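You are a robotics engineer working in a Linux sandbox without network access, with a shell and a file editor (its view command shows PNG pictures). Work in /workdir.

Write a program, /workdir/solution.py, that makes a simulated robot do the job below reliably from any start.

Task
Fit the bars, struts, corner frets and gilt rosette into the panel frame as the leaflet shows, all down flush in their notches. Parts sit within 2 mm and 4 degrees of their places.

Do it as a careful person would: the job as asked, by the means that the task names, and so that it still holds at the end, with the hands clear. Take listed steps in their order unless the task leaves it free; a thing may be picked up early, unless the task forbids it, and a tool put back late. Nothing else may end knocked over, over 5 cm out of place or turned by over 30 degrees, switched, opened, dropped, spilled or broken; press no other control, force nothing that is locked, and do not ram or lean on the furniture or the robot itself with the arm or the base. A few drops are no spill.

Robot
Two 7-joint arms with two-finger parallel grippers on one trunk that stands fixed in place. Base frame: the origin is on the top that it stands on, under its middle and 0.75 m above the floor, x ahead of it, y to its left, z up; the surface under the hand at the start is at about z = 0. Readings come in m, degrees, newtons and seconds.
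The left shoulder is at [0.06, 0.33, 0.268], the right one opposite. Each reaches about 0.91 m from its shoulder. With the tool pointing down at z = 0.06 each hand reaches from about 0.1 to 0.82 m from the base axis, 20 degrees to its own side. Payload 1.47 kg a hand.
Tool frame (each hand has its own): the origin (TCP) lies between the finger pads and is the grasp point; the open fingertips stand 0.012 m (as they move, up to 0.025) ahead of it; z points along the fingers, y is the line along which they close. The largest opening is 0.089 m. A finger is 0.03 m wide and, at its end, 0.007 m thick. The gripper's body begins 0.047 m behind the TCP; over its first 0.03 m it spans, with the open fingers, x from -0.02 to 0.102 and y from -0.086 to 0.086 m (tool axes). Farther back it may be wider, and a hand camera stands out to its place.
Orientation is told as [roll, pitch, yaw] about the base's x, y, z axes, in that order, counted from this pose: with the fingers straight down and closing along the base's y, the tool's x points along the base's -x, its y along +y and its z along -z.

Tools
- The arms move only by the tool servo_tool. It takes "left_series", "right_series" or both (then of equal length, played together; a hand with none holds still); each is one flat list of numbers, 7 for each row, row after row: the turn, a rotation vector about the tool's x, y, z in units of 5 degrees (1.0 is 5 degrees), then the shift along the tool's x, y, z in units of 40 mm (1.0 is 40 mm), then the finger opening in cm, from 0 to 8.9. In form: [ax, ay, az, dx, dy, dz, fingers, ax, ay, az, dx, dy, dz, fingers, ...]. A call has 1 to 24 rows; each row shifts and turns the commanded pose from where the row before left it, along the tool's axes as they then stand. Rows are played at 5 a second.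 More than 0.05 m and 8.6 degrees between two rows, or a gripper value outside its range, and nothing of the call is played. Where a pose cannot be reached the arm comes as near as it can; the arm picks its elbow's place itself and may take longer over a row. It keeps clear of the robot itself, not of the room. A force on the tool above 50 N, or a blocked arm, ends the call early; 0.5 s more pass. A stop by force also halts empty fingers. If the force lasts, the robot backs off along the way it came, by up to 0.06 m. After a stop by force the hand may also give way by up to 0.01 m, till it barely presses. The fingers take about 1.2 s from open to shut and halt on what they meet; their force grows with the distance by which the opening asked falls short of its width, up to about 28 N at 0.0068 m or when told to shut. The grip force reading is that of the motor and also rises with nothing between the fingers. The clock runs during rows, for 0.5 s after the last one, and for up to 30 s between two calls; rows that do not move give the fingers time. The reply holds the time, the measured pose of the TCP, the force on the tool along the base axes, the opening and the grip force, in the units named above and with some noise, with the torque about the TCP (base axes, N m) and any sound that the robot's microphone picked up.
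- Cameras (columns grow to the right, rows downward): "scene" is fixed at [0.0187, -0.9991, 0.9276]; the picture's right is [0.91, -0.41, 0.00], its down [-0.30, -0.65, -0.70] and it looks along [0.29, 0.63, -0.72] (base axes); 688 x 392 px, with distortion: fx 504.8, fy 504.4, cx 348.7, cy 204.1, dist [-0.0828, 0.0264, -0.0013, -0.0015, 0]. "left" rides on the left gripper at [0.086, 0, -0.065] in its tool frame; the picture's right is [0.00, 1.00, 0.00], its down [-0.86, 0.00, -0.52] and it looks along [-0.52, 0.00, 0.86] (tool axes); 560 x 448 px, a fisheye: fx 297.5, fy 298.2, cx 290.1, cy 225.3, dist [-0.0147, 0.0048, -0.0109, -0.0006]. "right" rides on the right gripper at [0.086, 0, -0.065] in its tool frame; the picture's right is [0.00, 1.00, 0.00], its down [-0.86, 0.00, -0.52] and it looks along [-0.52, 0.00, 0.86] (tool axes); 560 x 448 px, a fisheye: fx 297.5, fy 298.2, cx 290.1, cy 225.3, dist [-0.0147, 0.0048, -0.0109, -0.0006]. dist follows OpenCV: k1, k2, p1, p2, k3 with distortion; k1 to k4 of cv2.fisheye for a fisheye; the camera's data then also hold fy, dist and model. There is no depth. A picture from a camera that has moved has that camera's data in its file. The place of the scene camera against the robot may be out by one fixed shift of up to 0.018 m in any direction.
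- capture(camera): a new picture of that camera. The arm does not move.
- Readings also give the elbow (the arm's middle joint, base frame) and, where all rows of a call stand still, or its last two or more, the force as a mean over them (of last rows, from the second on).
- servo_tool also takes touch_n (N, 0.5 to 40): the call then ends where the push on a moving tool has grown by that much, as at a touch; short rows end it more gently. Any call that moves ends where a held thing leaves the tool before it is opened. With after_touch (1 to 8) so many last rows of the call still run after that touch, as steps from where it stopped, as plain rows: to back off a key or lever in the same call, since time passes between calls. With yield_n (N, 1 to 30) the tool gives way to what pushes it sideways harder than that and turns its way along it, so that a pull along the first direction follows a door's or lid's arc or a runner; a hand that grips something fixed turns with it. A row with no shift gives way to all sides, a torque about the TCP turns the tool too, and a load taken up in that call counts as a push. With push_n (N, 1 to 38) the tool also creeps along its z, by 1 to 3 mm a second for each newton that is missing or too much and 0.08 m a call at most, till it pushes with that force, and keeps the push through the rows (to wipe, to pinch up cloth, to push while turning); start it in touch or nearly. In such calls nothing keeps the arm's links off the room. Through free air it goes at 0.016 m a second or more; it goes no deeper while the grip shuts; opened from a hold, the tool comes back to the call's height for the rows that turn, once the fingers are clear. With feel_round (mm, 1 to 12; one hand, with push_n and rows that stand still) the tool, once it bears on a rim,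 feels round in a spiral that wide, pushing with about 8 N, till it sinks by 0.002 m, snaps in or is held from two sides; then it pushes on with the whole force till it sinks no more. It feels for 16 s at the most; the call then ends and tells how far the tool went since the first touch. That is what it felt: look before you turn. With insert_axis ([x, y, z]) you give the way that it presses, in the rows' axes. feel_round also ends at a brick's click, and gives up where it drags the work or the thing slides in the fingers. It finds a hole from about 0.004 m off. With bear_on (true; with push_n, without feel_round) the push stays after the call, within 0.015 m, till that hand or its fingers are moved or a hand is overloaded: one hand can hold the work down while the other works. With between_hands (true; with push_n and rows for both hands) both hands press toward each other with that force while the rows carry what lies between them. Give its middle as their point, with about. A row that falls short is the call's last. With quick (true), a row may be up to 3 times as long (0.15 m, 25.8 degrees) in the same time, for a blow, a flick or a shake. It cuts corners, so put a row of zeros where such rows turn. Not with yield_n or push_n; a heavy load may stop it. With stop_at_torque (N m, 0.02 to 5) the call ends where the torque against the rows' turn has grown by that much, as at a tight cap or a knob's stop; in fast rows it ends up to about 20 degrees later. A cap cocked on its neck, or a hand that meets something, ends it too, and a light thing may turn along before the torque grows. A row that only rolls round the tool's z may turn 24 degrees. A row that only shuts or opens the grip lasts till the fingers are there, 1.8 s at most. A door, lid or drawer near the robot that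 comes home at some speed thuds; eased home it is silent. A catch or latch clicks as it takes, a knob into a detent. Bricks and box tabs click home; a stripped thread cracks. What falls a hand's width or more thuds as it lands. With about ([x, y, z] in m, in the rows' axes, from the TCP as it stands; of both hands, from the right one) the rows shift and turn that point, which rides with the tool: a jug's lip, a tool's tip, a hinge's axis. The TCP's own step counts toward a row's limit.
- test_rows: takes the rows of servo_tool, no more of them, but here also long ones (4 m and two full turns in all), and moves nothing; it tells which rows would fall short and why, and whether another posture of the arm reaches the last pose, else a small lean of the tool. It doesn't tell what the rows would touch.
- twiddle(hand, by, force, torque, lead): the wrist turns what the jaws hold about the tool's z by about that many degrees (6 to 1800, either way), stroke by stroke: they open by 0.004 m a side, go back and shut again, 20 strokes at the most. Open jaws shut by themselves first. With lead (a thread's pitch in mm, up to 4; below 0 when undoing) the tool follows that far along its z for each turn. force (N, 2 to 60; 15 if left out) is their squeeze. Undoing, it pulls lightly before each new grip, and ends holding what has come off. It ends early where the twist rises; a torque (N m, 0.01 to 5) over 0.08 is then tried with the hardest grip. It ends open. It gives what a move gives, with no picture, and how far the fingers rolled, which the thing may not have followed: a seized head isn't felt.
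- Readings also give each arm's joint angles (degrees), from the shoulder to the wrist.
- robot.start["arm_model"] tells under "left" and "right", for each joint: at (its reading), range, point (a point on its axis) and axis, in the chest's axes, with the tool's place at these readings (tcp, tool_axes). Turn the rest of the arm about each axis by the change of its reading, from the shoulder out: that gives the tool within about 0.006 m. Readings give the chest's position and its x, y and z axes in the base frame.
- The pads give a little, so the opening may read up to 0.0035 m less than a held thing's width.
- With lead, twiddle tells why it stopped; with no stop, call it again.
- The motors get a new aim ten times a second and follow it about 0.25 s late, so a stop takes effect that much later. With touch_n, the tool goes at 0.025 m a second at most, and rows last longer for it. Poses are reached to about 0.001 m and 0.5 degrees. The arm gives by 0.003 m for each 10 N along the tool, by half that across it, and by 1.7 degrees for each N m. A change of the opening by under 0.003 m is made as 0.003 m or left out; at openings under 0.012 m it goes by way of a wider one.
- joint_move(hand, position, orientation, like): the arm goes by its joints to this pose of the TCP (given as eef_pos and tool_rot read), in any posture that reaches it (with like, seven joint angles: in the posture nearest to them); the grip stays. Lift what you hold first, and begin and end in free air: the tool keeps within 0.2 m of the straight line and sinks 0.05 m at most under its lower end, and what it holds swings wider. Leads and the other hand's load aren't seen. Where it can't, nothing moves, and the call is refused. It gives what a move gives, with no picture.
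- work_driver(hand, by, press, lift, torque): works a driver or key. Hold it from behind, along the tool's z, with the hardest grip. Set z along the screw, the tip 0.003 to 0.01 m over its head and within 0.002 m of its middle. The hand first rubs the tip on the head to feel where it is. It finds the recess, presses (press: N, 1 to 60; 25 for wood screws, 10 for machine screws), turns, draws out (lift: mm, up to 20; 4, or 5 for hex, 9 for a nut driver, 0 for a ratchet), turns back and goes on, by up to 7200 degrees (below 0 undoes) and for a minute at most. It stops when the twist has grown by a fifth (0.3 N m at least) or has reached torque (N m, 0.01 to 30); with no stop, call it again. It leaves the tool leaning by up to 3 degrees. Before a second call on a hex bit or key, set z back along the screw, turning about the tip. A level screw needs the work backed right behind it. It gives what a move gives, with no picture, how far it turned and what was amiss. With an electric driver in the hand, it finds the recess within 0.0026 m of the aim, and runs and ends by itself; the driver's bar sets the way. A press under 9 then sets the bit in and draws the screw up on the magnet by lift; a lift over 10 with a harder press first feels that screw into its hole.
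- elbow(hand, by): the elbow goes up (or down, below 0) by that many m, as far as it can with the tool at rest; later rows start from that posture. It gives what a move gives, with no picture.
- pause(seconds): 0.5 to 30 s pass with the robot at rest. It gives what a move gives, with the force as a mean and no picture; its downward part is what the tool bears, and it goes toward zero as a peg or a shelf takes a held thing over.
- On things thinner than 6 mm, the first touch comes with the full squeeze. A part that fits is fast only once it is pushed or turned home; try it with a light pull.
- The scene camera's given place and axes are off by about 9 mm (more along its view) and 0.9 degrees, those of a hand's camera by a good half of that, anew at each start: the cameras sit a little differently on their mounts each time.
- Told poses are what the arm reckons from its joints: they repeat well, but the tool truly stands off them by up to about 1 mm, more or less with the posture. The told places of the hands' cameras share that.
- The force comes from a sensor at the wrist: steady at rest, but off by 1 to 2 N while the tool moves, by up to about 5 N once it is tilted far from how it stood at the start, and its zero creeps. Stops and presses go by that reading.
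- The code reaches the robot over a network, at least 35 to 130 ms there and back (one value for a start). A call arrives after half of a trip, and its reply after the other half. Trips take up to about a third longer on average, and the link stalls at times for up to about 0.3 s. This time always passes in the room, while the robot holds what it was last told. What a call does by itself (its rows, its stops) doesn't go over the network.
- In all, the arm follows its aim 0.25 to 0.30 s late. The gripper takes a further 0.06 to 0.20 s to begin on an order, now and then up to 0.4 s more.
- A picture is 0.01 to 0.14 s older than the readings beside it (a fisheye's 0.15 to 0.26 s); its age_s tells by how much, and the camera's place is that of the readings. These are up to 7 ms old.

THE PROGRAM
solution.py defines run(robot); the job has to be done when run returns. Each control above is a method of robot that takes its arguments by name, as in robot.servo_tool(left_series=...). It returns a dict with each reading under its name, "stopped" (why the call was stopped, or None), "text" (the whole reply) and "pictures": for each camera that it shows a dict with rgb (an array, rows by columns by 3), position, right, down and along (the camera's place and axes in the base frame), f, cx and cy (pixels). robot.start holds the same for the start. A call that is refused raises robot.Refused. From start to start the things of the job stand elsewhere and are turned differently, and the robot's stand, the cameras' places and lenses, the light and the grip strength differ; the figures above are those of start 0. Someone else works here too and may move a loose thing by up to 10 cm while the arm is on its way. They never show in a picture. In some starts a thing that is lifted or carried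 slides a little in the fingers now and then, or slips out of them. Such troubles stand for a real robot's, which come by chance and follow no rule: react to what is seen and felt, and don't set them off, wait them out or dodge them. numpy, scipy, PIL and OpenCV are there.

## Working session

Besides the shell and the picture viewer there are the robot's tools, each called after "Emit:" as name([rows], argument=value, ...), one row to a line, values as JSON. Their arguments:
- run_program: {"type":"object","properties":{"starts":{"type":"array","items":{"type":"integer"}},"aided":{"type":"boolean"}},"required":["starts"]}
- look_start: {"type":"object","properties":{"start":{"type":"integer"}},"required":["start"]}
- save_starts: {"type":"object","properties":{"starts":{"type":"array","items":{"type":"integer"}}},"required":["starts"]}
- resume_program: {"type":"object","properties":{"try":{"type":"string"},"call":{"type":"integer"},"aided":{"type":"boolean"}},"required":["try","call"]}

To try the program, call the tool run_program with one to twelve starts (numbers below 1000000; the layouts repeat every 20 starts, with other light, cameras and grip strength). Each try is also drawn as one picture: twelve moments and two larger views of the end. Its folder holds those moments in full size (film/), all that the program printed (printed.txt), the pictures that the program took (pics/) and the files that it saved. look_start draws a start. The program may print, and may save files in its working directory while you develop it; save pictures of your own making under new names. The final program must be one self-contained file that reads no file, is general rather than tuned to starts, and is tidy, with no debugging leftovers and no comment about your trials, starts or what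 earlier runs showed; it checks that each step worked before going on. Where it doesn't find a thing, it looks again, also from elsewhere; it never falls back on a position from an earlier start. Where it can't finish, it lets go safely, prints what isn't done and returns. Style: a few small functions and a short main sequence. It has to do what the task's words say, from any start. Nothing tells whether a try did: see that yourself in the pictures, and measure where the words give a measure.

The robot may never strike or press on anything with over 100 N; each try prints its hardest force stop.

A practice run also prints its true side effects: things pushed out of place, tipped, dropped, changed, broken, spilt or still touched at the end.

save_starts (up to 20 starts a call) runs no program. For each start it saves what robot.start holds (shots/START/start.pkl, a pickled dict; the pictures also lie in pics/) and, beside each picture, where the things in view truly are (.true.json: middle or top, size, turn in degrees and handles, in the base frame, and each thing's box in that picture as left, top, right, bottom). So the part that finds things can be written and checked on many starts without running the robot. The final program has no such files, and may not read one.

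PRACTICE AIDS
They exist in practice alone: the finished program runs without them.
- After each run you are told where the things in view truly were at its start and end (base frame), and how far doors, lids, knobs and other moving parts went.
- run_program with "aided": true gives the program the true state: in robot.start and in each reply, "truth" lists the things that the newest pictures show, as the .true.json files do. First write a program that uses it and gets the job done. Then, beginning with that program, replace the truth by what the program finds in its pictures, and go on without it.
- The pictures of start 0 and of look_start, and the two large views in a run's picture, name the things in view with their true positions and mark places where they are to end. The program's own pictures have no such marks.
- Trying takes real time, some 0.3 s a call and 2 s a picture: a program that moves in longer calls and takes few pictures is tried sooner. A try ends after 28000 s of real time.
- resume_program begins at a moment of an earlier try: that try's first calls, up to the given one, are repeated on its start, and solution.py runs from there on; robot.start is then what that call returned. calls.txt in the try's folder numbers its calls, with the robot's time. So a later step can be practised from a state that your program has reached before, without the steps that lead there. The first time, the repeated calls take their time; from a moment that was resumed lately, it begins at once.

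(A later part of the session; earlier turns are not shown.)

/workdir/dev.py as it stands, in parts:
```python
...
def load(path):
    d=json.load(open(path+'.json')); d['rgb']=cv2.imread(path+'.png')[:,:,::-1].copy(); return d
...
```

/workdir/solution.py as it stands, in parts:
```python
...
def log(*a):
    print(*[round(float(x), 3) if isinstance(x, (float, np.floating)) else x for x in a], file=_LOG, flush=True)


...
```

Emit:
run_program(starts=[64,65,60,63,67,72,78,79])

```text
start 64: the program ran to its end; ended at 789 s after 467 calls; force stops 0; side effects: none; picture: runs/013_start64/film.png
truly, at the start (base frame, m): notched bar middle [0.398, 0.159, 0.021], turned 0.0 degrees; notched bar middle [0.398, 0.259, 0.021], turned 1.0 degrees; bridging bar middle [0.388, 0.209, 0.021], turned -1.0 degrees; bridging bar middle [0.408, 0.309, 0.021], turned 0.0 degrees; short strut middle [0.493, -0.206, 0.021], turned 2.0 degrees; short strut middle [0.486, -0.263, 0.021], turned 171.0 degrees; short strut middle [0.533, -0.39, 0.021], turned 144.0 degrees; short strut middle [0.499, -0.323, 0.021], turned -38.0 degrees; corner fret middle [0.221, -0.267, 0.021], turned 179.0 degrees; corner fret middle [0.388, -0.296, 0.021], turned 180.0 degrees; corner fret middle [0.388, -0.371, 0.021], turned 0.0 degrees; corner fret middle [0.376, -0.216, 0.021], turned -41.0 degrees; gilt rosette middle [0.267, -0.397, 0.028], turned 137.0 degrees; sip flap middle [0.799, -0.366, 0.162], turned to 0.0 degrees (shut 0.0, open 184.0); cup lid middle [0.797, -0.339, 0.153], turned 4.0 degrees; paper cup middle [0.797, -0.339, 0.075], turned 4.0 degrees
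truly, at the end (base frame, m): notched bar middle [0.43, -0.025, 0.025], turned -90.0 degrees; notched bar middle [0.346, -0.025, 0.025], turned -90.0 degrees; bridging bar middle [0.388, 0.016, 0.025], turned 0.0 degrees; bridging bar middle [0.388, -0.067, 0.025], turned 0.0 degrees; short strut middle [0.467, -0.026, 0.025], turned 0.0 degrees; short strut middle [0.388, 0.054, 0.025], turned -90.0 degrees; short strut middle [0.309, -0.026, 0.025], turned 0.0 degrees; corner fret middle [0.482, -0.12, 0.025], turned -89.0 degrees; corner fret middle [0.294, -0.119, 0.025], turned -179.0 degrees; corner fret middle [0.294, 0.069, 0.025], turned 90.0 degrees; corner fret middle [0.482, 0.069, 0.025], turned 0.0 degrees; gilt rosette middle [0.271, -0.397, 0.028], turned 137.0 degrees; paper cup middle [0.29, -0.57, 0.075], turned -105.0 degrees; cup lid middle [0.415, -0.595, 0.009], turned -105.0 degrees; paper cup middle [0.285, -0.69, 0.075], turned -80.0 degrees; sip flap middle [0.383, -0.72, 0.018], turned to 0.0 degrees (shut 0.0, open 184.0)
truly, parts that move: sip flap turns from 0 (shut) to 184 (open) degrees: 0 at the start, 0 to 0 on the way, 0 at the end
Looking again: the left hand finds no strut to take.
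Looking again: the corner fret does not sit flush.
Looking again: the fingers missed the rosette.
Looking again: the right hand fell short of its goal.
Looking again: the fingers missed the rosette.
Looking again: the right hand fell short of its goal.
Looking again: the fingers missed the rosette.
Looking again: the right hand fell short of its goal.
Looking again: the fingers missed the rosette.
Looking again: the right hand fell short of its goal.
Not fitted: rosette

start 65: the program ran to its end; ended at 689 s after 396 calls; force stops 0; side effects: none; picture: runs/013_start65/film.png
truly, at the start (base frame, m): notched bar middle [0.398, 0.209, 0.021], turned 0.0 degrees; notched bar middle [0.398, 0.309, 0.021], turned 1.0 degrees; bridging bar middle [0.388, 0.259, 0.021], turned -1.0 degrees; bridging bar middle [0.408, 0.359, 0.021], turned 0.0 degrees; short strut middle [0.493, -0.156, 0.021], turned 2.0 degrees; short strut middle [0.465, -0.282, 0.021], turned -7.0 degrees; short strut middle [0.493, -0.256, 0.021], turned 2.0 degrees; short strut middle [0.46, -0.342, 0.021], turned -103.0 degrees; corner fret middle [0.312, -0.149, 0.021], turned 57.0 degrees; corner fret middle [0.388, -0.246, 0.021], turned 180.0 degrees; corner fret middle [0.37, -0.344, 0.021], turned -160.0 degrees; corner fret middle [0.238, -0.223, 0.021], turned -127.0 degrees; gilt rosette middle [0.256, -0.332, 0.028], turned 165.0 degrees; panel frame middle [0.388, 0.024, 0.023], turned -90.0 degrees; green work board middle [0.388, 0.024, 0.006], turned -90.0 degrees; lattice panel leaflet middle [0.672, -0.005, 0.133], turned -90.0 degrees
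truly, at the end (base frame, m): notched bar middle [0.346, 0.025, 0.025], turned -90.0 degrees; notched bar middle [0.431, 0.025, 0.025], turned -90.0 degrees; bridging bar middle [0.389, -0.017, 0.025], turned 0.0 degrees; bridging bar middle [0.389, 0.067, 0.025], turned 0.0 degrees; short strut middle [0.468, 0.025, 0.025], turned 0.0 degrees; short strut middle [0.309, 0.025, 0.025], turned 0.0 degrees; short strut middle [0.388, 0.104, 0.025], turned 90.0 degrees; short strut middle [0.388, -0.054, 0.025], turned -90.0 degrees; corner fret middle [0.294, 0.119, 0.025], turned 91.0 degrees; corner fret middle [0.294, -0.069, 0.025], turned 180.0 degrees; corner fret middle [0.482, 0.119, 0.025], turned 0.0 degrees; corner fret middle [0.483, -0.069, 0.025], turned -90.0 degrees; gilt rosette middle [0.389, 0.025, 0.032], turned -180.0 degrees; paper cup middle [0.29, -0.52, 0.075], turned -105.0 degrees; sip flap middle [0.388, -0.538, 0.018], turned to 0.0 degrees (shut 0.0, open 184.0); cup lid middle [0.415, -0.545, 0.009], turned -105.0 degrees
truly, parts that move: sip flap turns from 0 (shut) to 184 (open) degrees: 0 at the start, 0 to 0 on the way, 0 at the end
Looking again: the left hand fell short of its goal.
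Looking again: the left hand finds no strut to take.
Not fitted: nothing

start 60: the program ran to its end; ended at 769 s after 457 calls; force stops 0; side effects: open cup tipped; open cup was pushed out of place; picture: runs/013_start60/film.png
truly, at the start (base frame, m): notched bar middle [0.348, 0.109, 0.021], turned 0.0 degrees; notched bar middle [0.385, 0.228, 0.021], turned -10.0 degrees; bridging bar middle [0.338, 0.159, 0.021], turned -1.0 degrees; bridging bar middle [0.358, 0.259, 0.021], turned 0.0 degrees; short strut middle [0.443, -0.256, 0.021], turned 2.0 degrees; short strut middle [0.397, -0.433, 0.021], turned 169.0 degrees; short strut middle [0.447, -0.323, 0.021], turned 88.0 degrees; short strut middle [0.443, -0.406, 0.021], turned -2.0 degrees; corner fret middle [0.225, -0.291, 0.021], turned -50.0 degrees; corner fret middle [0.368, -0.339, 0.021], turned 28.0 degrees; corner fret middle [0.312, -0.438, 0.021], turned 104.0 degrees; corner fret middle [0.523, -0.348, 0.009], turned -42.0 degrees; gilt rosette middle [0.203, -0.437, 0.028], turned -82.0 degrees; lattice panel leaflet middle [0.621, -0.08, 0.133], turned -88.0 degrees; panel frame middle [0.338, -0.076, 0.023], turned -90.0 degrees; green work board middle [0.338, -0.076, 0.006], turned -90.0 degrees
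truly, at the end (base frame, m): notched bar middle [0.296, -0.075, 0.025], turned -90.0 degrees; notched bar middle [0.38, -0.075, 0.025], turned -90.0 degrees; bridging bar middle [0.338, -0.034, 0.025], turned 0.0 degrees; bridging bar middle [0.338, -0.117, 0.025], turned 0.0 degrees; short strut middle [0.417, -0.076, 0.025], turned 0.0 degrees; short strut middle [0.259, -0.075, 0.025], turned 180.0 degrees; short strut middle [0.338, -0.154, 0.025], turned 90.0 degrees; short strut middle [0.338, 0.004, 0.025], turned 90.0 degrees; corner fret middle [0.432, -0.17, 0.025], turned -90.0 degrees; corner fret middle [0.244, 0.019, 0.025], turned 89.0 degrees; corner fret middle [0.243, -0.169, 0.025], turned 180.0 degrees; corner fret middle [0.432, 0.019, 0.025], turned 0.0 degrees; gilt rosette middle [0.201, -0.435, 0.028], turned -81.0 degrees; sip flap middle [0.347, -0.638, 0.018], turned to 0.0 degrees (shut 0.0, open 184.0); cup lid middle [0.373, -0.645, 0.009], turned -105.0 degrees; paper cup middle [0.348, -0.705, 0.046], turned -96.0 degrees
truly, parts that move: sip flap turns from 0 (shut) to 184 (open) degrees: 0 at the start, 0 to 0 on the way, 0 at the end
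Looking again: the left hand finds no strut to take.
Looking again: the right hand fell short of its goal.
Looking again: the fingers met something.
Looking again: the fingers missed the rosette.
Looking again: the right hand fell short of its goal.
Looking again: the fingers missed the rosette.
Looking again: the right hand fell short of its goal.
Looking again: the fingers missed the rosette.
Looking again: the right hand fell short of its goal.
Not fitted: rosette

start 63: the program ran to its end; ended at 674 s after 403 calls; force stops 0; side effects: none; picture: runs/013_start63/film.png
truly, at the start (base frame, m): notched bar middle [0.348, 0.059, 0.021], turned 0.0 degrees; notched bar middle [0.348, 0.159, 0.021], turned 1.0 degrees; bridging bar middle [0.287, 0.126, 0.021], turned -9.0 degrees; bridging bar middle [0.358, 0.209, 0.021], turned 0.0 degrees; short strut middle [0.443, -0.306, 0.021], turned 2.0 degrees; short strut middle [0.443, -0.356, 0.021], turned -2.0 degrees; short strut middle [0.351, -0.345, 0.021], turned -119.0 degrees; short strut middle [0.416, -0.438, 0.021], turned -35.0 degrees; corner fret middle [0.384, -0.539, 0.017], turned -46.0 degrees; corner fret middle [0.347, -0.447, 0.021], turned 88.0 degrees; corner fret middle [0.512, -0.485, 0.016], turned 156.0 degrees; corner fret middle [0.258, -0.305, 0.021], turned 136.0 degrees; gilt rosette middle [0.233, -0.422, 0.028], turned -83.0 degrees; lattice panel leaflet middle [0.623, -0.106, 0.133], turned -91.0 degrees; paper cup middle [0.24, -0.67, 0.075], turned -105.0 degrees; sip flap middle [0.338, -0.688, 0.018], turned to 0.0 degrees (shut 0.0, open 184.0)
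truly, at the end (base frame, m): notched bar middle [0.381, -0.126, 0.025], turned -90.0 degrees; notched bar middle [0.297, -0.126, 0.025], turned -90.0 degrees; bridging bar middle [0.339, -0.084, 0.025], turned 0.0 degrees; bridging bar middle [0.339, -0.168, 0.025], turned 0.0 degrees; short strut middle [0.418, -0.126, 0.025], turned 0.0 degrees; short strut middle [0.339, -0.047, 0.025], turned 90.0 degrees; short strut middle [0.339, -0.205, 0.025], turned -90.0 degrees; short strut middle [0.259, -0.126, 0.025], turned 0.0 degrees; corner fret middle [0.433, -0.032, 0.025], turned 0.0 degrees; corner fret middle [0.244, -0.032, 0.025], turned 90.0 degrees; corner fret middle [0.433, -0.22, 0.025], turned -90.0 degrees; corner fret middle [0.244, -0.22, 0.025], turned 180.0 degrees; gilt rosette middle [0.339, -0.126, 0.032], turned -90.0 degrees; paper cup middle [0.24, -0.67, 0.075], turned -105.0 degrees; panel frame middle [0.338, -0.126, 0.023], turned -90.0 degrees; green work board middle [0.338, -0.126, 0.006], turned -90.0 degrees
truly, parts that move: sip flap turns from 0 (shut) to 184 (open) degrees: 0 at the start, 0 to 0 on the way, 0 at the end
Looking again: the left hand finds no strut to take.
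Looking again: the right hand fell short of its goal.
Not fitted: nothing

start 67: the program ran to its end; ended at 611 s after 371 calls; force stops 0; side effects: none; picture: runs/013_start67/film.png
truly, at the start (base frame, m): notched bar middle [0.398, 0.109, 0.021], turned 0.0 degrees; notched bar middle [0.425, 0.239, 0.021], turned 176.0 degrees; bridging bar middle [0.388, 0.159, 0.021], turned -1.0 degrees; bridging bar middle [0.408, 0.259, 0.021], turned 0.0 degrees; short strut middle [0.455, -0.261, 0.021], turned 177.0 degrees; short strut middle [0.493, -0.306, 0.021], turned -2.0 degrees; short strut middle [0.533, -0.361, 0.021], turned 61.0 degrees; short strut middle [0.457, -0.43, 0.021], turned -5.0 degrees; corner fret middle [0.388, -0.266, 0.021], turned -90.0 degrees; corner fret middle [0.392, -0.314, 0.021], turned 10.0 degrees; corner fret middle [0.314, -0.47, 0.02], turned 39.0 degrees; corner fret middle [0.318, -0.266, 0.021], turned 90.0 degrees; gilt rosette middle [0.233, -0.319, 0.028], turned -102.0 degrees; lattice panel leaflet middle [0.669, -0.106, 0.133], turned -90.0 degrees; paper cup middle [0.29, -0.62, 0.075], turned -105.0 degrees; panel frame middle [0.388, -0.076, 0.023], turned -90.0 degrees
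truly, at the end (base frame, m): notched bar middle [0.346, -0.075, 0.025], turned -90.0 degrees; notched bar middle [0.43, -0.075, 0.025], turned 90.0 degrees; bridging bar middle [0.388, -0.033, 0.025], turned 0.0 degrees; bridging bar middle [0.388, -0.117, 0.025], turned 0.0 degrees; short strut middle [0.467, -0.075, 0.025], turned -180.0 degrees; short strut middle [0.309, -0.075, 0.025], turned 0.0 degrees; short strut middle [0.388, -0.155, 0.025], turned 90.0 degrees; short strut middle [0.388, 0.004, 0.025], turned 90.0 degrees; corner fret middle [0.482, -0.17, 0.025], turned -90.0 degrees; corner fret middle [0.482, 0.019, 0.025], turned 0.0 degrees; corner fret middle [0.294, -0.17, 0.025], turned -180.0 degrees; corner fret middle [0.294, 0.018, 0.025], turned 90.0 degrees; gilt rosette middle [0.387, -0.075, 0.032], turned -90.0 degrees; paper cup middle [0.29, -0.62, 0.075], turned -105.0 degrees; sip flap middle [0.388, -0.638, 0.018], turned to 0.0 degrees (shut 0.0, open 184.0); cup lid middle [0.415, -0.645, 0.009], turned -105.0 degrees
truly, parts that move: sip flap turns from 0 (shut) to 184 (open) degrees: 0 at the start, 0 to 0 on the way, 0 at the end
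Looking again: the left hand finds no strut to take.
Not fitted: nothing

start 72: the program ran to its end; ended at 705 s after 404 calls; force stops 0; side effects: none; picture: runs/013_start72/film.png
truly, at the start (base frame, m): notched bar middle [0.348, 0.209, 0.021], turned 0.0 degrees; notched bar middle [0.348, 0.309, 0.021], turned 1.0 degrees; bridging bar middle [0.338, 0.259, 0.021], turned -1.0 degrees; bridging bar middle [0.362, 0.378, 0.021], turned -177.0 degrees; short strut middle [0.443, -0.156, 0.021], turned 2.0 degrees; short strut middle [0.443, -0.206, 0.021], turned -2.0 degrees; short strut middle [0.37, -0.316, 0.021], turned 59.0 degrees; short strut middle [0.435, -0.344, 0.021], turned 103.0 degrees; corner fret middle [0.153, -0.094, 0.013], turned 107.0 degrees; corner fret middle [0.338, -0.246, 0.021], turned 180.0 degrees; corner fret middle [0.263, -0.351, 0.021], turned -25.0 degrees; corner fret middle [0.319, -0.134, 0.021], turned -21.0 degrees; gilt rosette middle [0.186, -0.246, 0.028], turned 60.0 degrees; panel frame middle [0.338, 0.024, 0.023], turned -90.0 degrees; green work board middle [0.338, 0.024, 0.006], turned -90.0 degrees; lattice panel leaflet middle [0.623, 0.008, 0.133], turned -89.0 degrees
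truly, at the end (base frame, m): notched bar middle [0.38, 0.024, 0.025], turned -90.0 degrees; notched bar middle [0.297, 0.024, 0.025], turned -90.0 degrees; bridging bar middle [0.339, 0.066, 0.025], turned 0.0 degrees; bridging bar middle [0.338, -0.017, 0.025], turned 180.0 degrees; short strut middle [0.418, 0.024, 0.025], turned 0.0 degrees; short strut middle [0.338, 0.103, 0.025], turned 90.0 degrees; short strut middle [0.338, -0.055, 0.025], turned 90.0 degrees; short strut middle [0.26, 0.024, 0.025], turned -180.0 degrees; corner fret middle [0.244, 0.119, 0.025], turned 90.0 degrees; corner fret middle [0.244, -0.07, 0.025], turned 180.0 degrees; corner fret middle [0.263, -0.351, 0.021], turned -25.0 degrees; corner fret middle [0.433, 0.118, 0.025], turned 1.0 degrees; gilt rosette middle [0.186, -0.246, 0.028], turned 60.0 degrees; paper cup middle [0.257, -0.505, 0.075], turned -104.0 degrees; sip flap middle [0.338, -0.538, 0.018], turned to 0.0 degrees (shut 0.0, open 184.0); cup lid middle [0.365, -0.545, 0.009], turned -105.0 degrees
truly, parts that move: sip flap turns from 0 (shut) to 184 (open) degrees: 0 at the start, 0 to 0 on the way, 0 at the end
Looking again: the left hand finds no strut to take.
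Looking again: the fingers missed the corner fret.
Looking again: the right hand fell short of its goal.
Looking again: the fingers missed the corner fret.
Looking again: the right hand fell short of its goal.
Looking again: the fingers missed the corner fret.
Looking again: the right hand fell short of its goal.
Looking again: the fingers missed the corner fret.
Looking again: the right hand fell short of its goal.
Not fitted: corner fret, rosette

start 78: the program ran to its end; ended at 606 s after 354 calls; force stops 0; side effects: none; picture: runs/013_start78/film.png
truly, at the start (base frame, m): notched bar middle [0.348, 0.209, 0.021], turned 0.0 degrees; notched bar middle [0.398, 0.308, 0.021], turned 10.0 degrees; bridging bar middle [0.307, 0.437, 0.009], turned -175.0 degrees; bridging bar middle [0.358, 0.359, 0.021], turned 0.0 degrees; short strut middle [0.443, -0.156, 0.021], turned 2.0 degrees; short strut middle [0.44, -0.203, 0.021], turned 21.0 degrees; short strut middle [0.379, -0.234, 0.021], turned 89.0 degrees; short strut middle [0.484, -0.258, 0.021], turned 16.0 degrees; corner fret middle [0.338, -0.166, 0.021], turned -90.0 degrees; corner fret middle [0.338, -0.246, 0.021], turned 180.0 degrees; corner fret middle [0.252, -0.232, 0.021], turned -19.0 degrees; corner fret middle [0.268, -0.166, 0.021], turned 90.0 degrees; gilt rosette middle [0.224, -0.333, 0.028], turned 49.0 degrees; lattice panel leaflet middle [0.61, 0.01, 0.133], turned -90.0 degrees; panel frame middle [0.338, 0.024, 0.023], turned -90.0 degrees; green work board middle [0.338, 0.024, 0.006], turned -90.0 degrees
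truly, at the end (base frame, m): notched bar middle [0.379, 0.025, 0.025], turned -90.0 degrees; notched bar middle [0.295, 0.025, 0.025], turned -90.0 degrees; bridging bar middle [0.337, -0.017, 0.025], turned 180.0 degrees; bridging bar middle [0.337, 0.067, 0.025], turned 0.0 degrees; short strut middle [0.416, 0.025, 0.025], turned 0.0 degrees; short strut middle [0.337, 0.104, 0.025], turned 90.0 degrees; short strut middle [0.337, -0.054, 0.025], turned 90.0 degrees; short strut middle [0.258, 0.025, 0.025], turned 0.0 degrees; corner fret middle [0.431, -0.07, 0.025], turned -90.0 degrees; corner fret middle [0.243, -0.069, 0.025], turned 180.0 degrees; corner fret middle [0.431, 0.119, 0.025], turned 0.0 degrees; corner fret middle [0.243, 0.119, 0.025], turned 90.0 degrees; gilt rosette middle [0.337, 0.025, 0.032], turned 90.0 degrees; paper cup middle [0.24, -0.52, 0.075], turned -105.0 degrees; sip flap middle [0.338, -0.538, 0.018], turned to 0.0 degrees (shut 0.0, open 184.0); cup lid middle [0.365, -0.545, 0.009], turned -105.0 degrees
truly, parts that move: sip flap turns from 0 (shut) to 184 (open) degrees: 0 at the start, 0 to 0 on the way, 0 at the end
Looking again: the left hand finds no strut to take.
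Not fitted: nothing

start 79: the program ran to its end; ended at 715 s after 402 calls; force stops 0; side effects: none; picture: runs/013_start79/film.png
truly, at the start (base frame, m): notched bar middle [0.398, 0.159, 0.021], turned 0.0 degrees; notched bar middle [0.398, 0.259, 0.021], turned 1.0 degrees; bridging bar middle [0.388, 0.209, 0.021], turned -1.0 degrees; bridging bar middle [0.408, 0.309, 0.021], turned 0.0 degrees; short strut middle [0.524, -0.137, 0.021], turned -90.0 degrees; short strut middle [0.493, -0.256, 0.021], turned -2.0 degrees; short strut middle [0.463, -0.283, 0.021], turned 22.0 degrees; short strut middle [0.493, -0.356, 0.021], turned -2.0 degrees; corner fret middle [0.388, -0.216, 0.021], turned -90.0 degrees; corner fret middle [0.384, -0.291, 0.021], turned 96.0 degrees; corner fret middle [0.237, -0.373, 0.021], turned -86.0 degrees; corner fret middle [0.472, -0.435, 0.008], turned -166.0 degrees; gilt rosette middle [0.293, -0.221, 0.028], turned 175.0 degrees; panel frame middle [0.388, -0.026, 0.023], turned -90.0 degrees; green work board middle [0.388, -0.026, 0.006], turned -90.0 degrees; paper cup middle [0.29, -0.57, 0.075], turned -105.0 degrees
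truly, at the end (base frame, m): notched bar middle [0.43, -0.025, 0.025], turned -90.0 degrees; notched bar middle [0.346, -0.025, 0.025], turned -90.0 degrees; bridging bar middle [0.388, 0.017, 0.025], turned 0.0 degrees; bridging bar middle [0.388, -0.067, 0.025], turned 0.0 degrees; short strut middle [0.388, -0.105, 0.025], turned -90.0 degrees; short strut middle [0.308, -0.026, 0.025], turned 1.0 degrees; short strut middle [0.387, 0.054, 0.025], turned 90.0 degrees; short strut middle [0.467, -0.025, 0.025], turned 1.0 degrees; corner fret middle [0.482, -0.119, 0.025], turned -90.0 degrees; corner fret middle [0.294, -0.12, 0.025], turned 180.0 degrees; corner fret middle [0.481, 0.069, 0.025], turned 0.0 degrees; corner fret middle [0.293, 0.068, 0.025], turned 91.0 degrees; gilt rosette middle [0.388, -0.025, 0.032], turned 180.0 degrees; paper cup middle [0.29, -0.57, 0.075], turned -105.0 degrees; sip flap middle [0.388, -0.588, 0.018], turned to 0.0 degrees (shut 0.0, open 184.0); cup lid middle [0.415, -0.595, 0.009], turned -105.0 degrees
truly, parts that move: sip flap turns from 0 (shut) to 184 (open) degrees: 0 at the start, 0 to 0 on the way, 0 at the end
Looking again: the left hand finds no strut to take.
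Not fitted: nothing
```

```bash
cd /workdir; cp solution.py good_013.py; cat > sm.sh <<'E'
# compact summary of a run's log
grep -E "^=====|SETBACK|^placed|^down" runs/$1/log.txt | sed 's/width 0.012 //; s/  */ /g; s/-0\. /0 /g; s/0\. /0 /g; s/\[ /[/g; s/===== //; s/corner //' | awk '/^down/{gsub(/\]/,"",$7); printf " |%s", $7; next} /^placed/{printf " => %s", $3; next} {printf "\n%s", substr($0,1,135)}' | grep -v "^$"
E
for s in 64 60 72; do echo == $s; sh sm.sh 013_start$s | tail -n +10 | head -12; done; for s in 64 72; do grep -B7 -A3 -m1 "fingers missed" runs/013_start$s/log.txt | sed 's/  */ /g' | cut -c1-230; done
```

```text
== 64
fret seat cost 6.214 open 0.024 lift 0.005 tips [23.5 0 4.5] [0 0 -1.] at [403.46 -281.35 21. ] [0 0 1.] t 355.6 |7.63 |5.87 => 6.3
SETBACK the fret does not sit flush 392.7
fret seat cost 6.688 open 0.024 lift 0.005 tips [0 23.5 4.5] [0 0 -1.] at [373.49 -386.6 21. ] [0 0 1.] t 434.6 |7.35 |5.39 => 0.2
fret seat cost 6.976 open 0.024 lift 0.005 tips [23.5 0 4.5] [0 0 -1.] at [355.3 -218.95 21. ] [0 0 1.] t 488.3 |4. => 0.3
fret seat cost 8.196 open 0.024 lift 0.005 tips [0 23.5 4.5] [0 0.08 -1. ] at [308.81 -104.8 28.61] [0 0.13 0.99] t 518.4 |4.19 => 0.3
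fret seat cost 11.666 open 0.024 lift 0.005 tips [27.85 0 2.69] [0.42 0 -0.91] at [236.24 -253.46 21. ] [0 0 1.] t 545.0 |5.99 => 0.5
rosette seat cost 5.717 width 0.037 open 0.049 lift 0.0 tips [0 0 11.] [0 0 -1.] at [267.72 -397.91 21. ] [0 0 1.] t 574.2
SETBACK the fingers missed the rosette 585.3
SETBACK the right hand fell short of its goal 587.1
rosette seat cost 6.789 width 0.037 open 0.049 lift 0.0 tips [0 0 13.] [0 0 -1.] at [266.93 -397.28 21. ] [0 0 1.] t 628.7
SETBACK the fingers missed the rosette 650.9
SETBACK the right hand fell short of its goal 652.5
== 60
fret seat cost 6.487 open 0.024 lift 0.005 tips [0 23.5 4.5] [0 0 -1.] at [361.77 -359.51 21. ] [0 0 1.] t 355.7 |6.9 |4.93 => -0.0
fret seat cost 7.06 open 0.024 lift 0.005 tips [23.5 0 4.5] [0 0 -1.] at [329.57 -448.41 21. ] [0 0 1.] t 391.9 |9.5 |5.06 => 0.2
fret SHIFT cost 5.012 open 0.024 lift 0.0 tips [0 22.15 -1.86] [0 -0.21 -0.98] at [203.97 -288.44 21. ] [0 0 1.] t 427.9
SETBACK the right hand fell short of its goal 443.5
fret seat cost 6.687 open 0.024 lift 0.005 tips [23.5 0 4.5] [0 0 -1.] at [325.02 -292.41 21. ] [0 0 1.] t 496.3 |7.84 |5.57 => 0.2
fret seat cost 30.161 open 0.024 lift 0.005 tips [31.56 0 4.47] [0.49 0 -0.87] at [506.41 -350.83 22.56] [-0.44 -0.44 0.78] t 539.1
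SETBACK the fingers met something 546.2
fret seat cost 30.828 open 0.024 lift 0.001 tips [30.57 0 6.25] [0.5 0 -0.87] at [506.47 -350.5 22. ] [-0.45 -0.44 0.78] t 593.1 |1.97 => 0.1
rosette seat cost 10.01 width 0.037 open 0.049 lift 0.0 tips [0.42 0 13.04] [0.21 0 -0.98] at [202.97 -436.91 21. ] [0 0 1.] t 630.0
SETBACK the fingers missed the rosette 646.4
SETBACK the right hand fell short of its goal 648.2
rosette seat cost 8.628 width 0.037 open 0.049 lift 0.0 tips [0.42 0 13.04] [0.21 0 -0.98] at [202.11 -435.58 21. ] [0 0 1.] t 689.6
== 72
fret seat cost 6.674 open 0.024 lift 0.005 tips [23.5 0 4.5] [0 0 -1.] at [299.4 -143.14 21. ] [0 0 1.] t 375.1 |9.6 |7.9 |5.08 => 0.4
fret seat cost 6.724 open 0.024 lift 0.005 tips [0 23.5 4.5] [0 0 -1.] at [352.94 -231.39 21. ] [0 0 1.] t 419.6 |7.57 |4.27 => 0.2
fret seat cost 6.531 open 0.024 lift 0.005 tips [0 27.76 2.65] [0 0.38 -0.93] at [169.86 -104.92 19.76] [-0.11 -0.38 0.92] t 455.4 |7.57 |5.31 => -0.1
fret SHIFT cost 4.897 open 0.024 lift 0.0 tips [0 22.15 -1.86] [0 -0.21 -0.98] at [243.34 -358.22 21. ] [0 0 1.] t 489.7
SETBACK the fingers missed the fret 501.4
SETBACK the right hand fell short of its goal 503.2
fret SHIFT cost 5.407 open 0.024 lift 0.0 tips [0 25.65 -1.86] [0 -0.21 -0.98] at [243.35 -358.18 21. ] [0 0 1.] t 546.4
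SETBACK the fingers missed the fret 566.5
SETBACK the right hand fell short of its goal 568.3
fret SHIFT cost 5.639 open 0.024 lift 0.0 tips [0 25.65 -1.86] [0 -0.21 -0.98] at [243.23 -358.04 21. ] [0 0 1.] t 611.4
SETBACK the fingers missed the fret 630.8
SETBACK the right hand fell short of its goal 632.7
 play 10 {} [ 268.2 -397.7 121.1] err [ 0.48 0.21 -0.05] [-0.01 0.14 -0.01] F [-0.4 0. -0.1] [ 0.01 -0.04 0. ] 0.0493 578.6 
pick rosette moved [-1.5 -0.2 -0. ] [-0. 0. -0.54] 0.758 124 [(0.7, 66), (0.83, 58)]
 shot 89 pick
 play 2 {} [ 266.4 -399. 87.1] err [ 0.18 -0.9 0.95] [-0.14 -0. 0.33] F [-0.4 0.2 0.1] [-0.02 -0.06 0. ] 0.0493 580.1 
 play 8 {'touch_n': 5} [ 266.4 -398.7 68.9] err [ 0.18 -0.6 12.75] [-0.14 -0. 0.33] F [-0.5 0.3 0. ] [-0.05 -0.06 0.01] 0.0493 582.1 
 play 1 {} [ 266.4 -398.7 68.9] err [ 0.14 -0.48 10.2 ] [-0.11 -0. 0.26] F [-0.6 0.4 0. ] [-0.06 -0.07 0.01] 0.0 583.7 
 play 1 {} [ 266.4 -398.7 68.8] err [ 0.12 -0.4 8.4 ] [-0.09 -0. 0.22] F [-0.6 0.4 0. ] [-0.06 -0.07 0.01] 0.0493 585.3 
SETBACK the fingers missed the rosette 585.3
 play 6 {} [ 266.3 -398.1 152. ] err [-0. 0.27 7.7 ] [-0.01 -0.07 0.18] F [-0.3 0.2 0.1] [-0.03 -0.03 0. ] 0.0493 587.1 
SETBACK the right hand fell short of its goal 587.1
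 play 22 {} [402.1 -0.6 279.2] err [ 2.1 -0.6 -0.8] [-0. -0.18 -0.21] F [-0.3 0.2 -0.3] [-0.05 -0.05 0.04] 0.0887 592.0 
 play 12 {} [ 257.5 -327.6 108.7] err [-0.23 0.28 0.76] [ 0.04 0.09 -0.14] F [ 0.4 -0.4 0.4] [ 0.06 0.04 -0.04] 0.0241 495.4 
pick corner fret moved [-0.29 -0.29 0. ] [-0. 0. -0.12] 0.738 97 [(0.76, 46), (0.72, 51)]
 shot 69 pick
 play 2 {} [ 257.5 -328. 73.5] err [-0. 0.19 0.56] [-0.14 0.17 -0.03] F [ 0.3 -0.2 0.4] [ 0.04 0.02 -0.03] 0.0241 497.1 
 play 8 {'touch_n': 5} [ 257.5 -330.1 65.5] err [ 2.68 3.72 21.9 ] [-0.14 0.17 -0.03] F [ 0.3 -0.1 0. ] [ 0. 0.03 -0.03] 0.0241 498.7 
 play 1 {} [ 257.5 -330.1 65.5] err [ 2.14 2.98 17.52] [-0.11 0.14 -0.02] F [ 0.3 -0.1 0.3] [ 0.02 0.02 -0.03] 0.0 499.9 
 play 1 {} [ 257.5 -330.1 65.5] err [ 1.79 2.48 14.6 ] [-0.09 0.12 -0.02] F [ 0.3 -0.2 0.3] [ 0.02 0.02 -0.03] 0.0241 501.4 
SETBACK the fingers missed the corner fret 501.4
 play 6 {} [ 257.1 -329.7 156.2] err [ 1.09 2.47 12.44] [ 0.01 0.05 -0.01] F [ 0.4 -0.3 -0.1] [ 0.04 0.04 -0.03] 0.0241 503.2 
SETBACK the right hand fell short of its goal 503.2
 play 23 {} [399.7 0.3 279.9] err [-0.3 0.3 -0.1] [ 0. -0.09 0.05] F [ 0.4 -0.1 0.3] [ 0.03 0.04 -0.05] 0.0887 508.5 
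```

View /workdir/runs/013_start60/film.png

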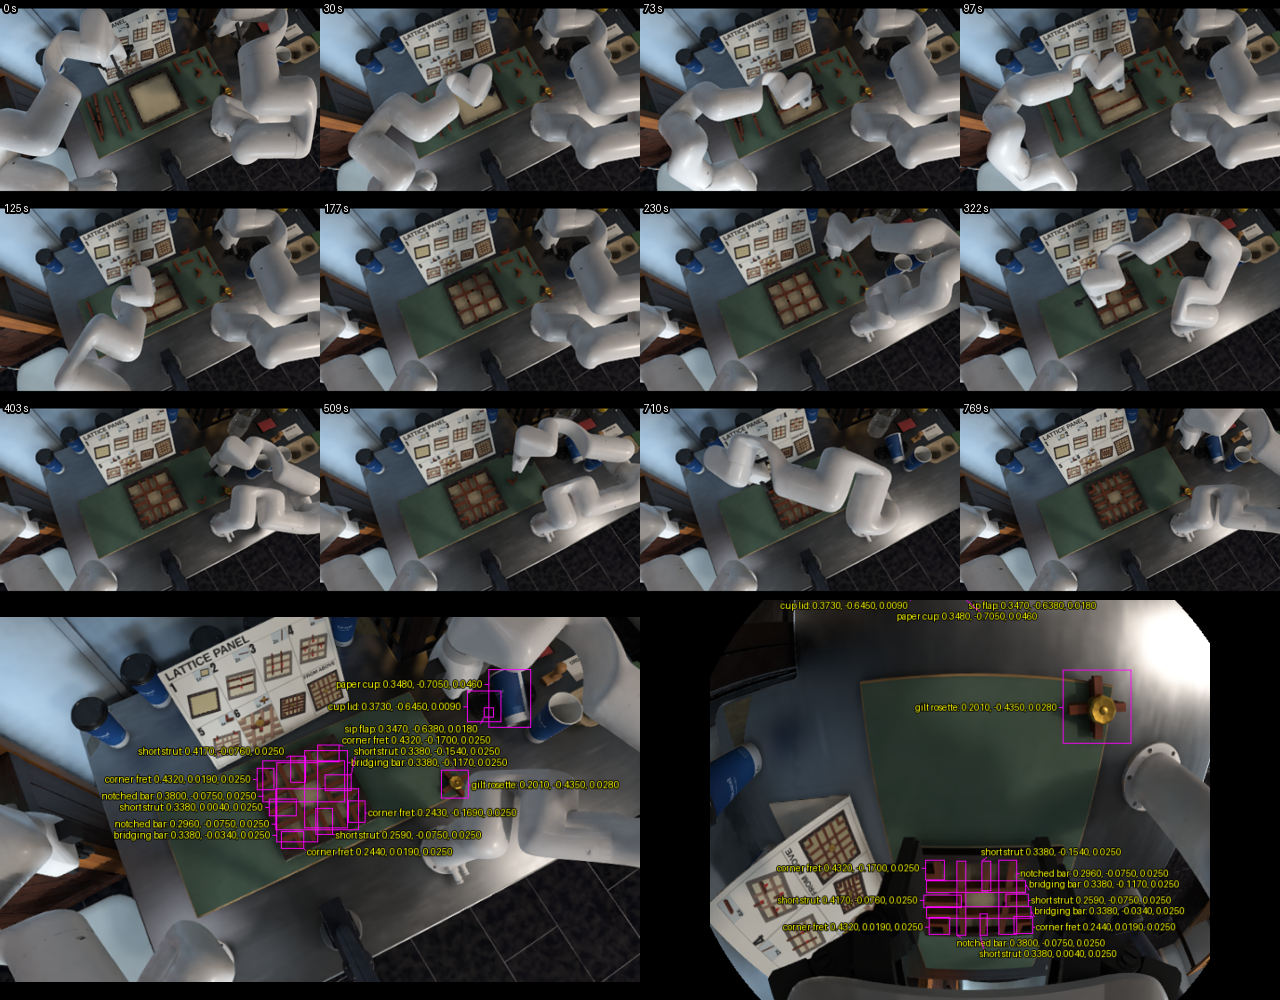

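```bash
cd /workdir && grep -A16 "SHIFT cost 5.012" runs/013_start60/log.txt | grep -v shot | sed 's/  */ /g' | cut -c1-260 | head -12; grep -n -E " (58[0-5]\.[0-9]) " runs/013_start64/calls.txt | cut -c1-400 | head -5; head -c 600 runs/013_start64/calls.txt; ls runs/013_start60/film; python3 - <<'E'
import pickle,numpy as np
np.set_printoptions(precision=4,suppress=True,linewidth=160)
s=pickle.load(open('/workdir/shots/0/start.pkl','rb'))
for k,v in s['arm_model']['right'].items(): print(k,np.array(v).tolist())
print([k for k in s])
E
```

```text
===== corner fret SHIFT cost 5.012 width 0.012 open 0.024 lift 0.0 tips [ 0. 22.15 -1.86] [ 0. -0.21 -0.98] at [ 203.97 -288.44 21. ] [-0. -0. 1.] t 427.9
 play 21 {} [ 229.8 -266.9 107.8] err [ 0.09 -0.02 -0.14] [-0.02 -0.28 -0.01] F [-0.3 -0.2 -0.1] [ 0.03 -0.07 0.02] 0.0241 436.7 
pick corner fret moved [ 0.14 0.3 -0. ] [-0. 0. -0.29] 0.673 101 [(0.69, 50), (0.66, 51)]
 play 2 {} [ 229.1 -266.6 73.4] err [-0.86 0.11 0.46] [-0.14 0.01 0.05] F [-0.2 -0.4 0.1] [ 0.06 -0.06 0.01] 0.0241 438.3 
 play 8 {'touch_n': 5} [ 226. -269.3 51.4] err [0.85 1.39 7.8 ] [-0.06 0.08 0.03] F [-0.3 -0.5 0.1] [ 0.07 -0.07 0.01] 0.0241 440.9 
 play 1 {} [ 226. -269.3 51.4] err [0.68 1.11 6.24] [-0.13 -0. 0.05] F [-0.5 -0.6 0.1] [ 0.06 -0.09 0.01] 0.0119 442.3 
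 play 3 {} [ 226.3 -269.5 99.9] err [0.86 0.73 5.42] [-0.11 -0. 0.04] F [-0.4 -0.3 -0.2] [ 0.05 -0.09 0.01] 0.0119 443.5 
SETBACK the right hand fell short of its goal 443.5
 play 1 {} [ 226.3 -269.6 99.8] err [ 0. -0.1 -0.1] [ 0. -0. 0.] F [-0.5 -0.5 -0.2] [ 0.07 -0.09 0.01] 0.0119 444.3 
 play 2 {} [ 226.3 -269.5 94.1] err [ 0. 0.05 -0.3 ] [-0. 0. 0.] F [-0.4 -0.5 0.1] [ 0.07 -0.09 0.01] 0.0119 445.4 
 play 6 {} [ 350.9 -277.9 93.8] err [-0.02 -0.1 -0.6 ] [ 0.08 0.05 -0.03] F [-0.4 -0.5 -0.1] [ 0.06 -0.09 0.01] 0.0119 447.4 
 play 13 {'touch_n': 4} [ 350.8 -278.1 51.1] err [-0.12 -0.3 5.7 ] [0.03 0.14 0.07] F [-0.5 -0.3 0.7] [ 0.08 -0.09 0.01] 0.0119 450.6 stopped in row 13 (right hand): the force on the tool changed by as much as was asked; the 
362:362 580.1 s servo_tool
363:363 582.1 s servo_tool
364:364 583.7 s servo_tool
365:365 585.3 s servo_tool
1 3.2 s servo_tool
2 8.6 s servo_tool
3 12.2 s servo_tool
4 12.2 s capture
5 19.1 s servo_tool
6 20.8 s servo_tool
7 20.9 s capture
8 24.5 s servo_tool
9 24.5 s capture
10 27.9 s servo_tool
11 28.0 s capture
12 30.2 s servo_tool
13 30.2 s capture
14 33.5 s servo_tool
15 33.5 s capture
16 37.8 s servo_tool
17 37.8 s capture
18 41.4 s servo_tool
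19 41.5 s capture
20 42.9 s servo_tool
21 42.9 s capture
22 45.3 s servo_tool
23 45.4 s capture
24 47.5 s servo_tool
25 47.6 s capture
26 49.8 s servo_tool
27 49.9 s capture
28 62.9 s servo_tool
29 63.0 s capture
30 64.0 s servo_tool
31 66.2 s servo_tool00_0s.png
01_30s.png
02_73s.png
03_97s.png
04_125s.png
05_177s.png
06_230s.png
07_322s.png
08_403s.png
09_509s.png
10_710s.png
11_769s.png
at [-66.64, -21.67, 37.56, 123.5, 13.42, 74.46, 145.15]
range [[-175.0, 175.0], [-116.0, 118.0], [-175.0, 175.0], [-3.0, 181.0], [-175.0, 175.0], [-95.0, 178.0], [-175.0, 175.0]]
point [[0.06, -0.33, 0.0], [0.06, -0.33, 0.0], [0.0171, -0.2307, 0.2723], [0.0618, -0.2535, 0.2877], [0.3597, -0.4384, 0.2682], [0.3597, -0.4384, 0.2682], [0.422, -0.4818, 0.1711]]
axis [[0.0, 0.0, 1.0], [0.9181, 0.3964, 0.0], [-0.1464, 0.339, 0.9293], [0.5031, 0.8344, -0.2251], [0.791, -0.5495, -0.2689], [0.5702, 0.8215, -0.0016], [-0.0017, -0.0007, -1.0]]
slides [False, False, False, False, False, False, False]
tcp [0.4217, -0.4819, 0.0213]
tool_axes [[-1.0, -0.0016, 0.0017], [-0.0016, 1.0, -0.0007], [-0.0017, -0.0007, -1.0]]
['stopped', 'text', 'clock', 'left_eef_pos', 'left_tool_rot', 'left_ft_force', 'left_ft_torque', 'left_finger_gap', 'left_finger_force', 'left_joint angles', 'left_elbow', 'right_eef_pos', 'right_tool_rot', 'right_ft_force', 'right_ft_torque', 'right_finger_gap', 'right_finger_force', 'right_joint angles', 'right_elbow', 'chest position', 'chest axes', 'pictures', 'arm_model']
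```

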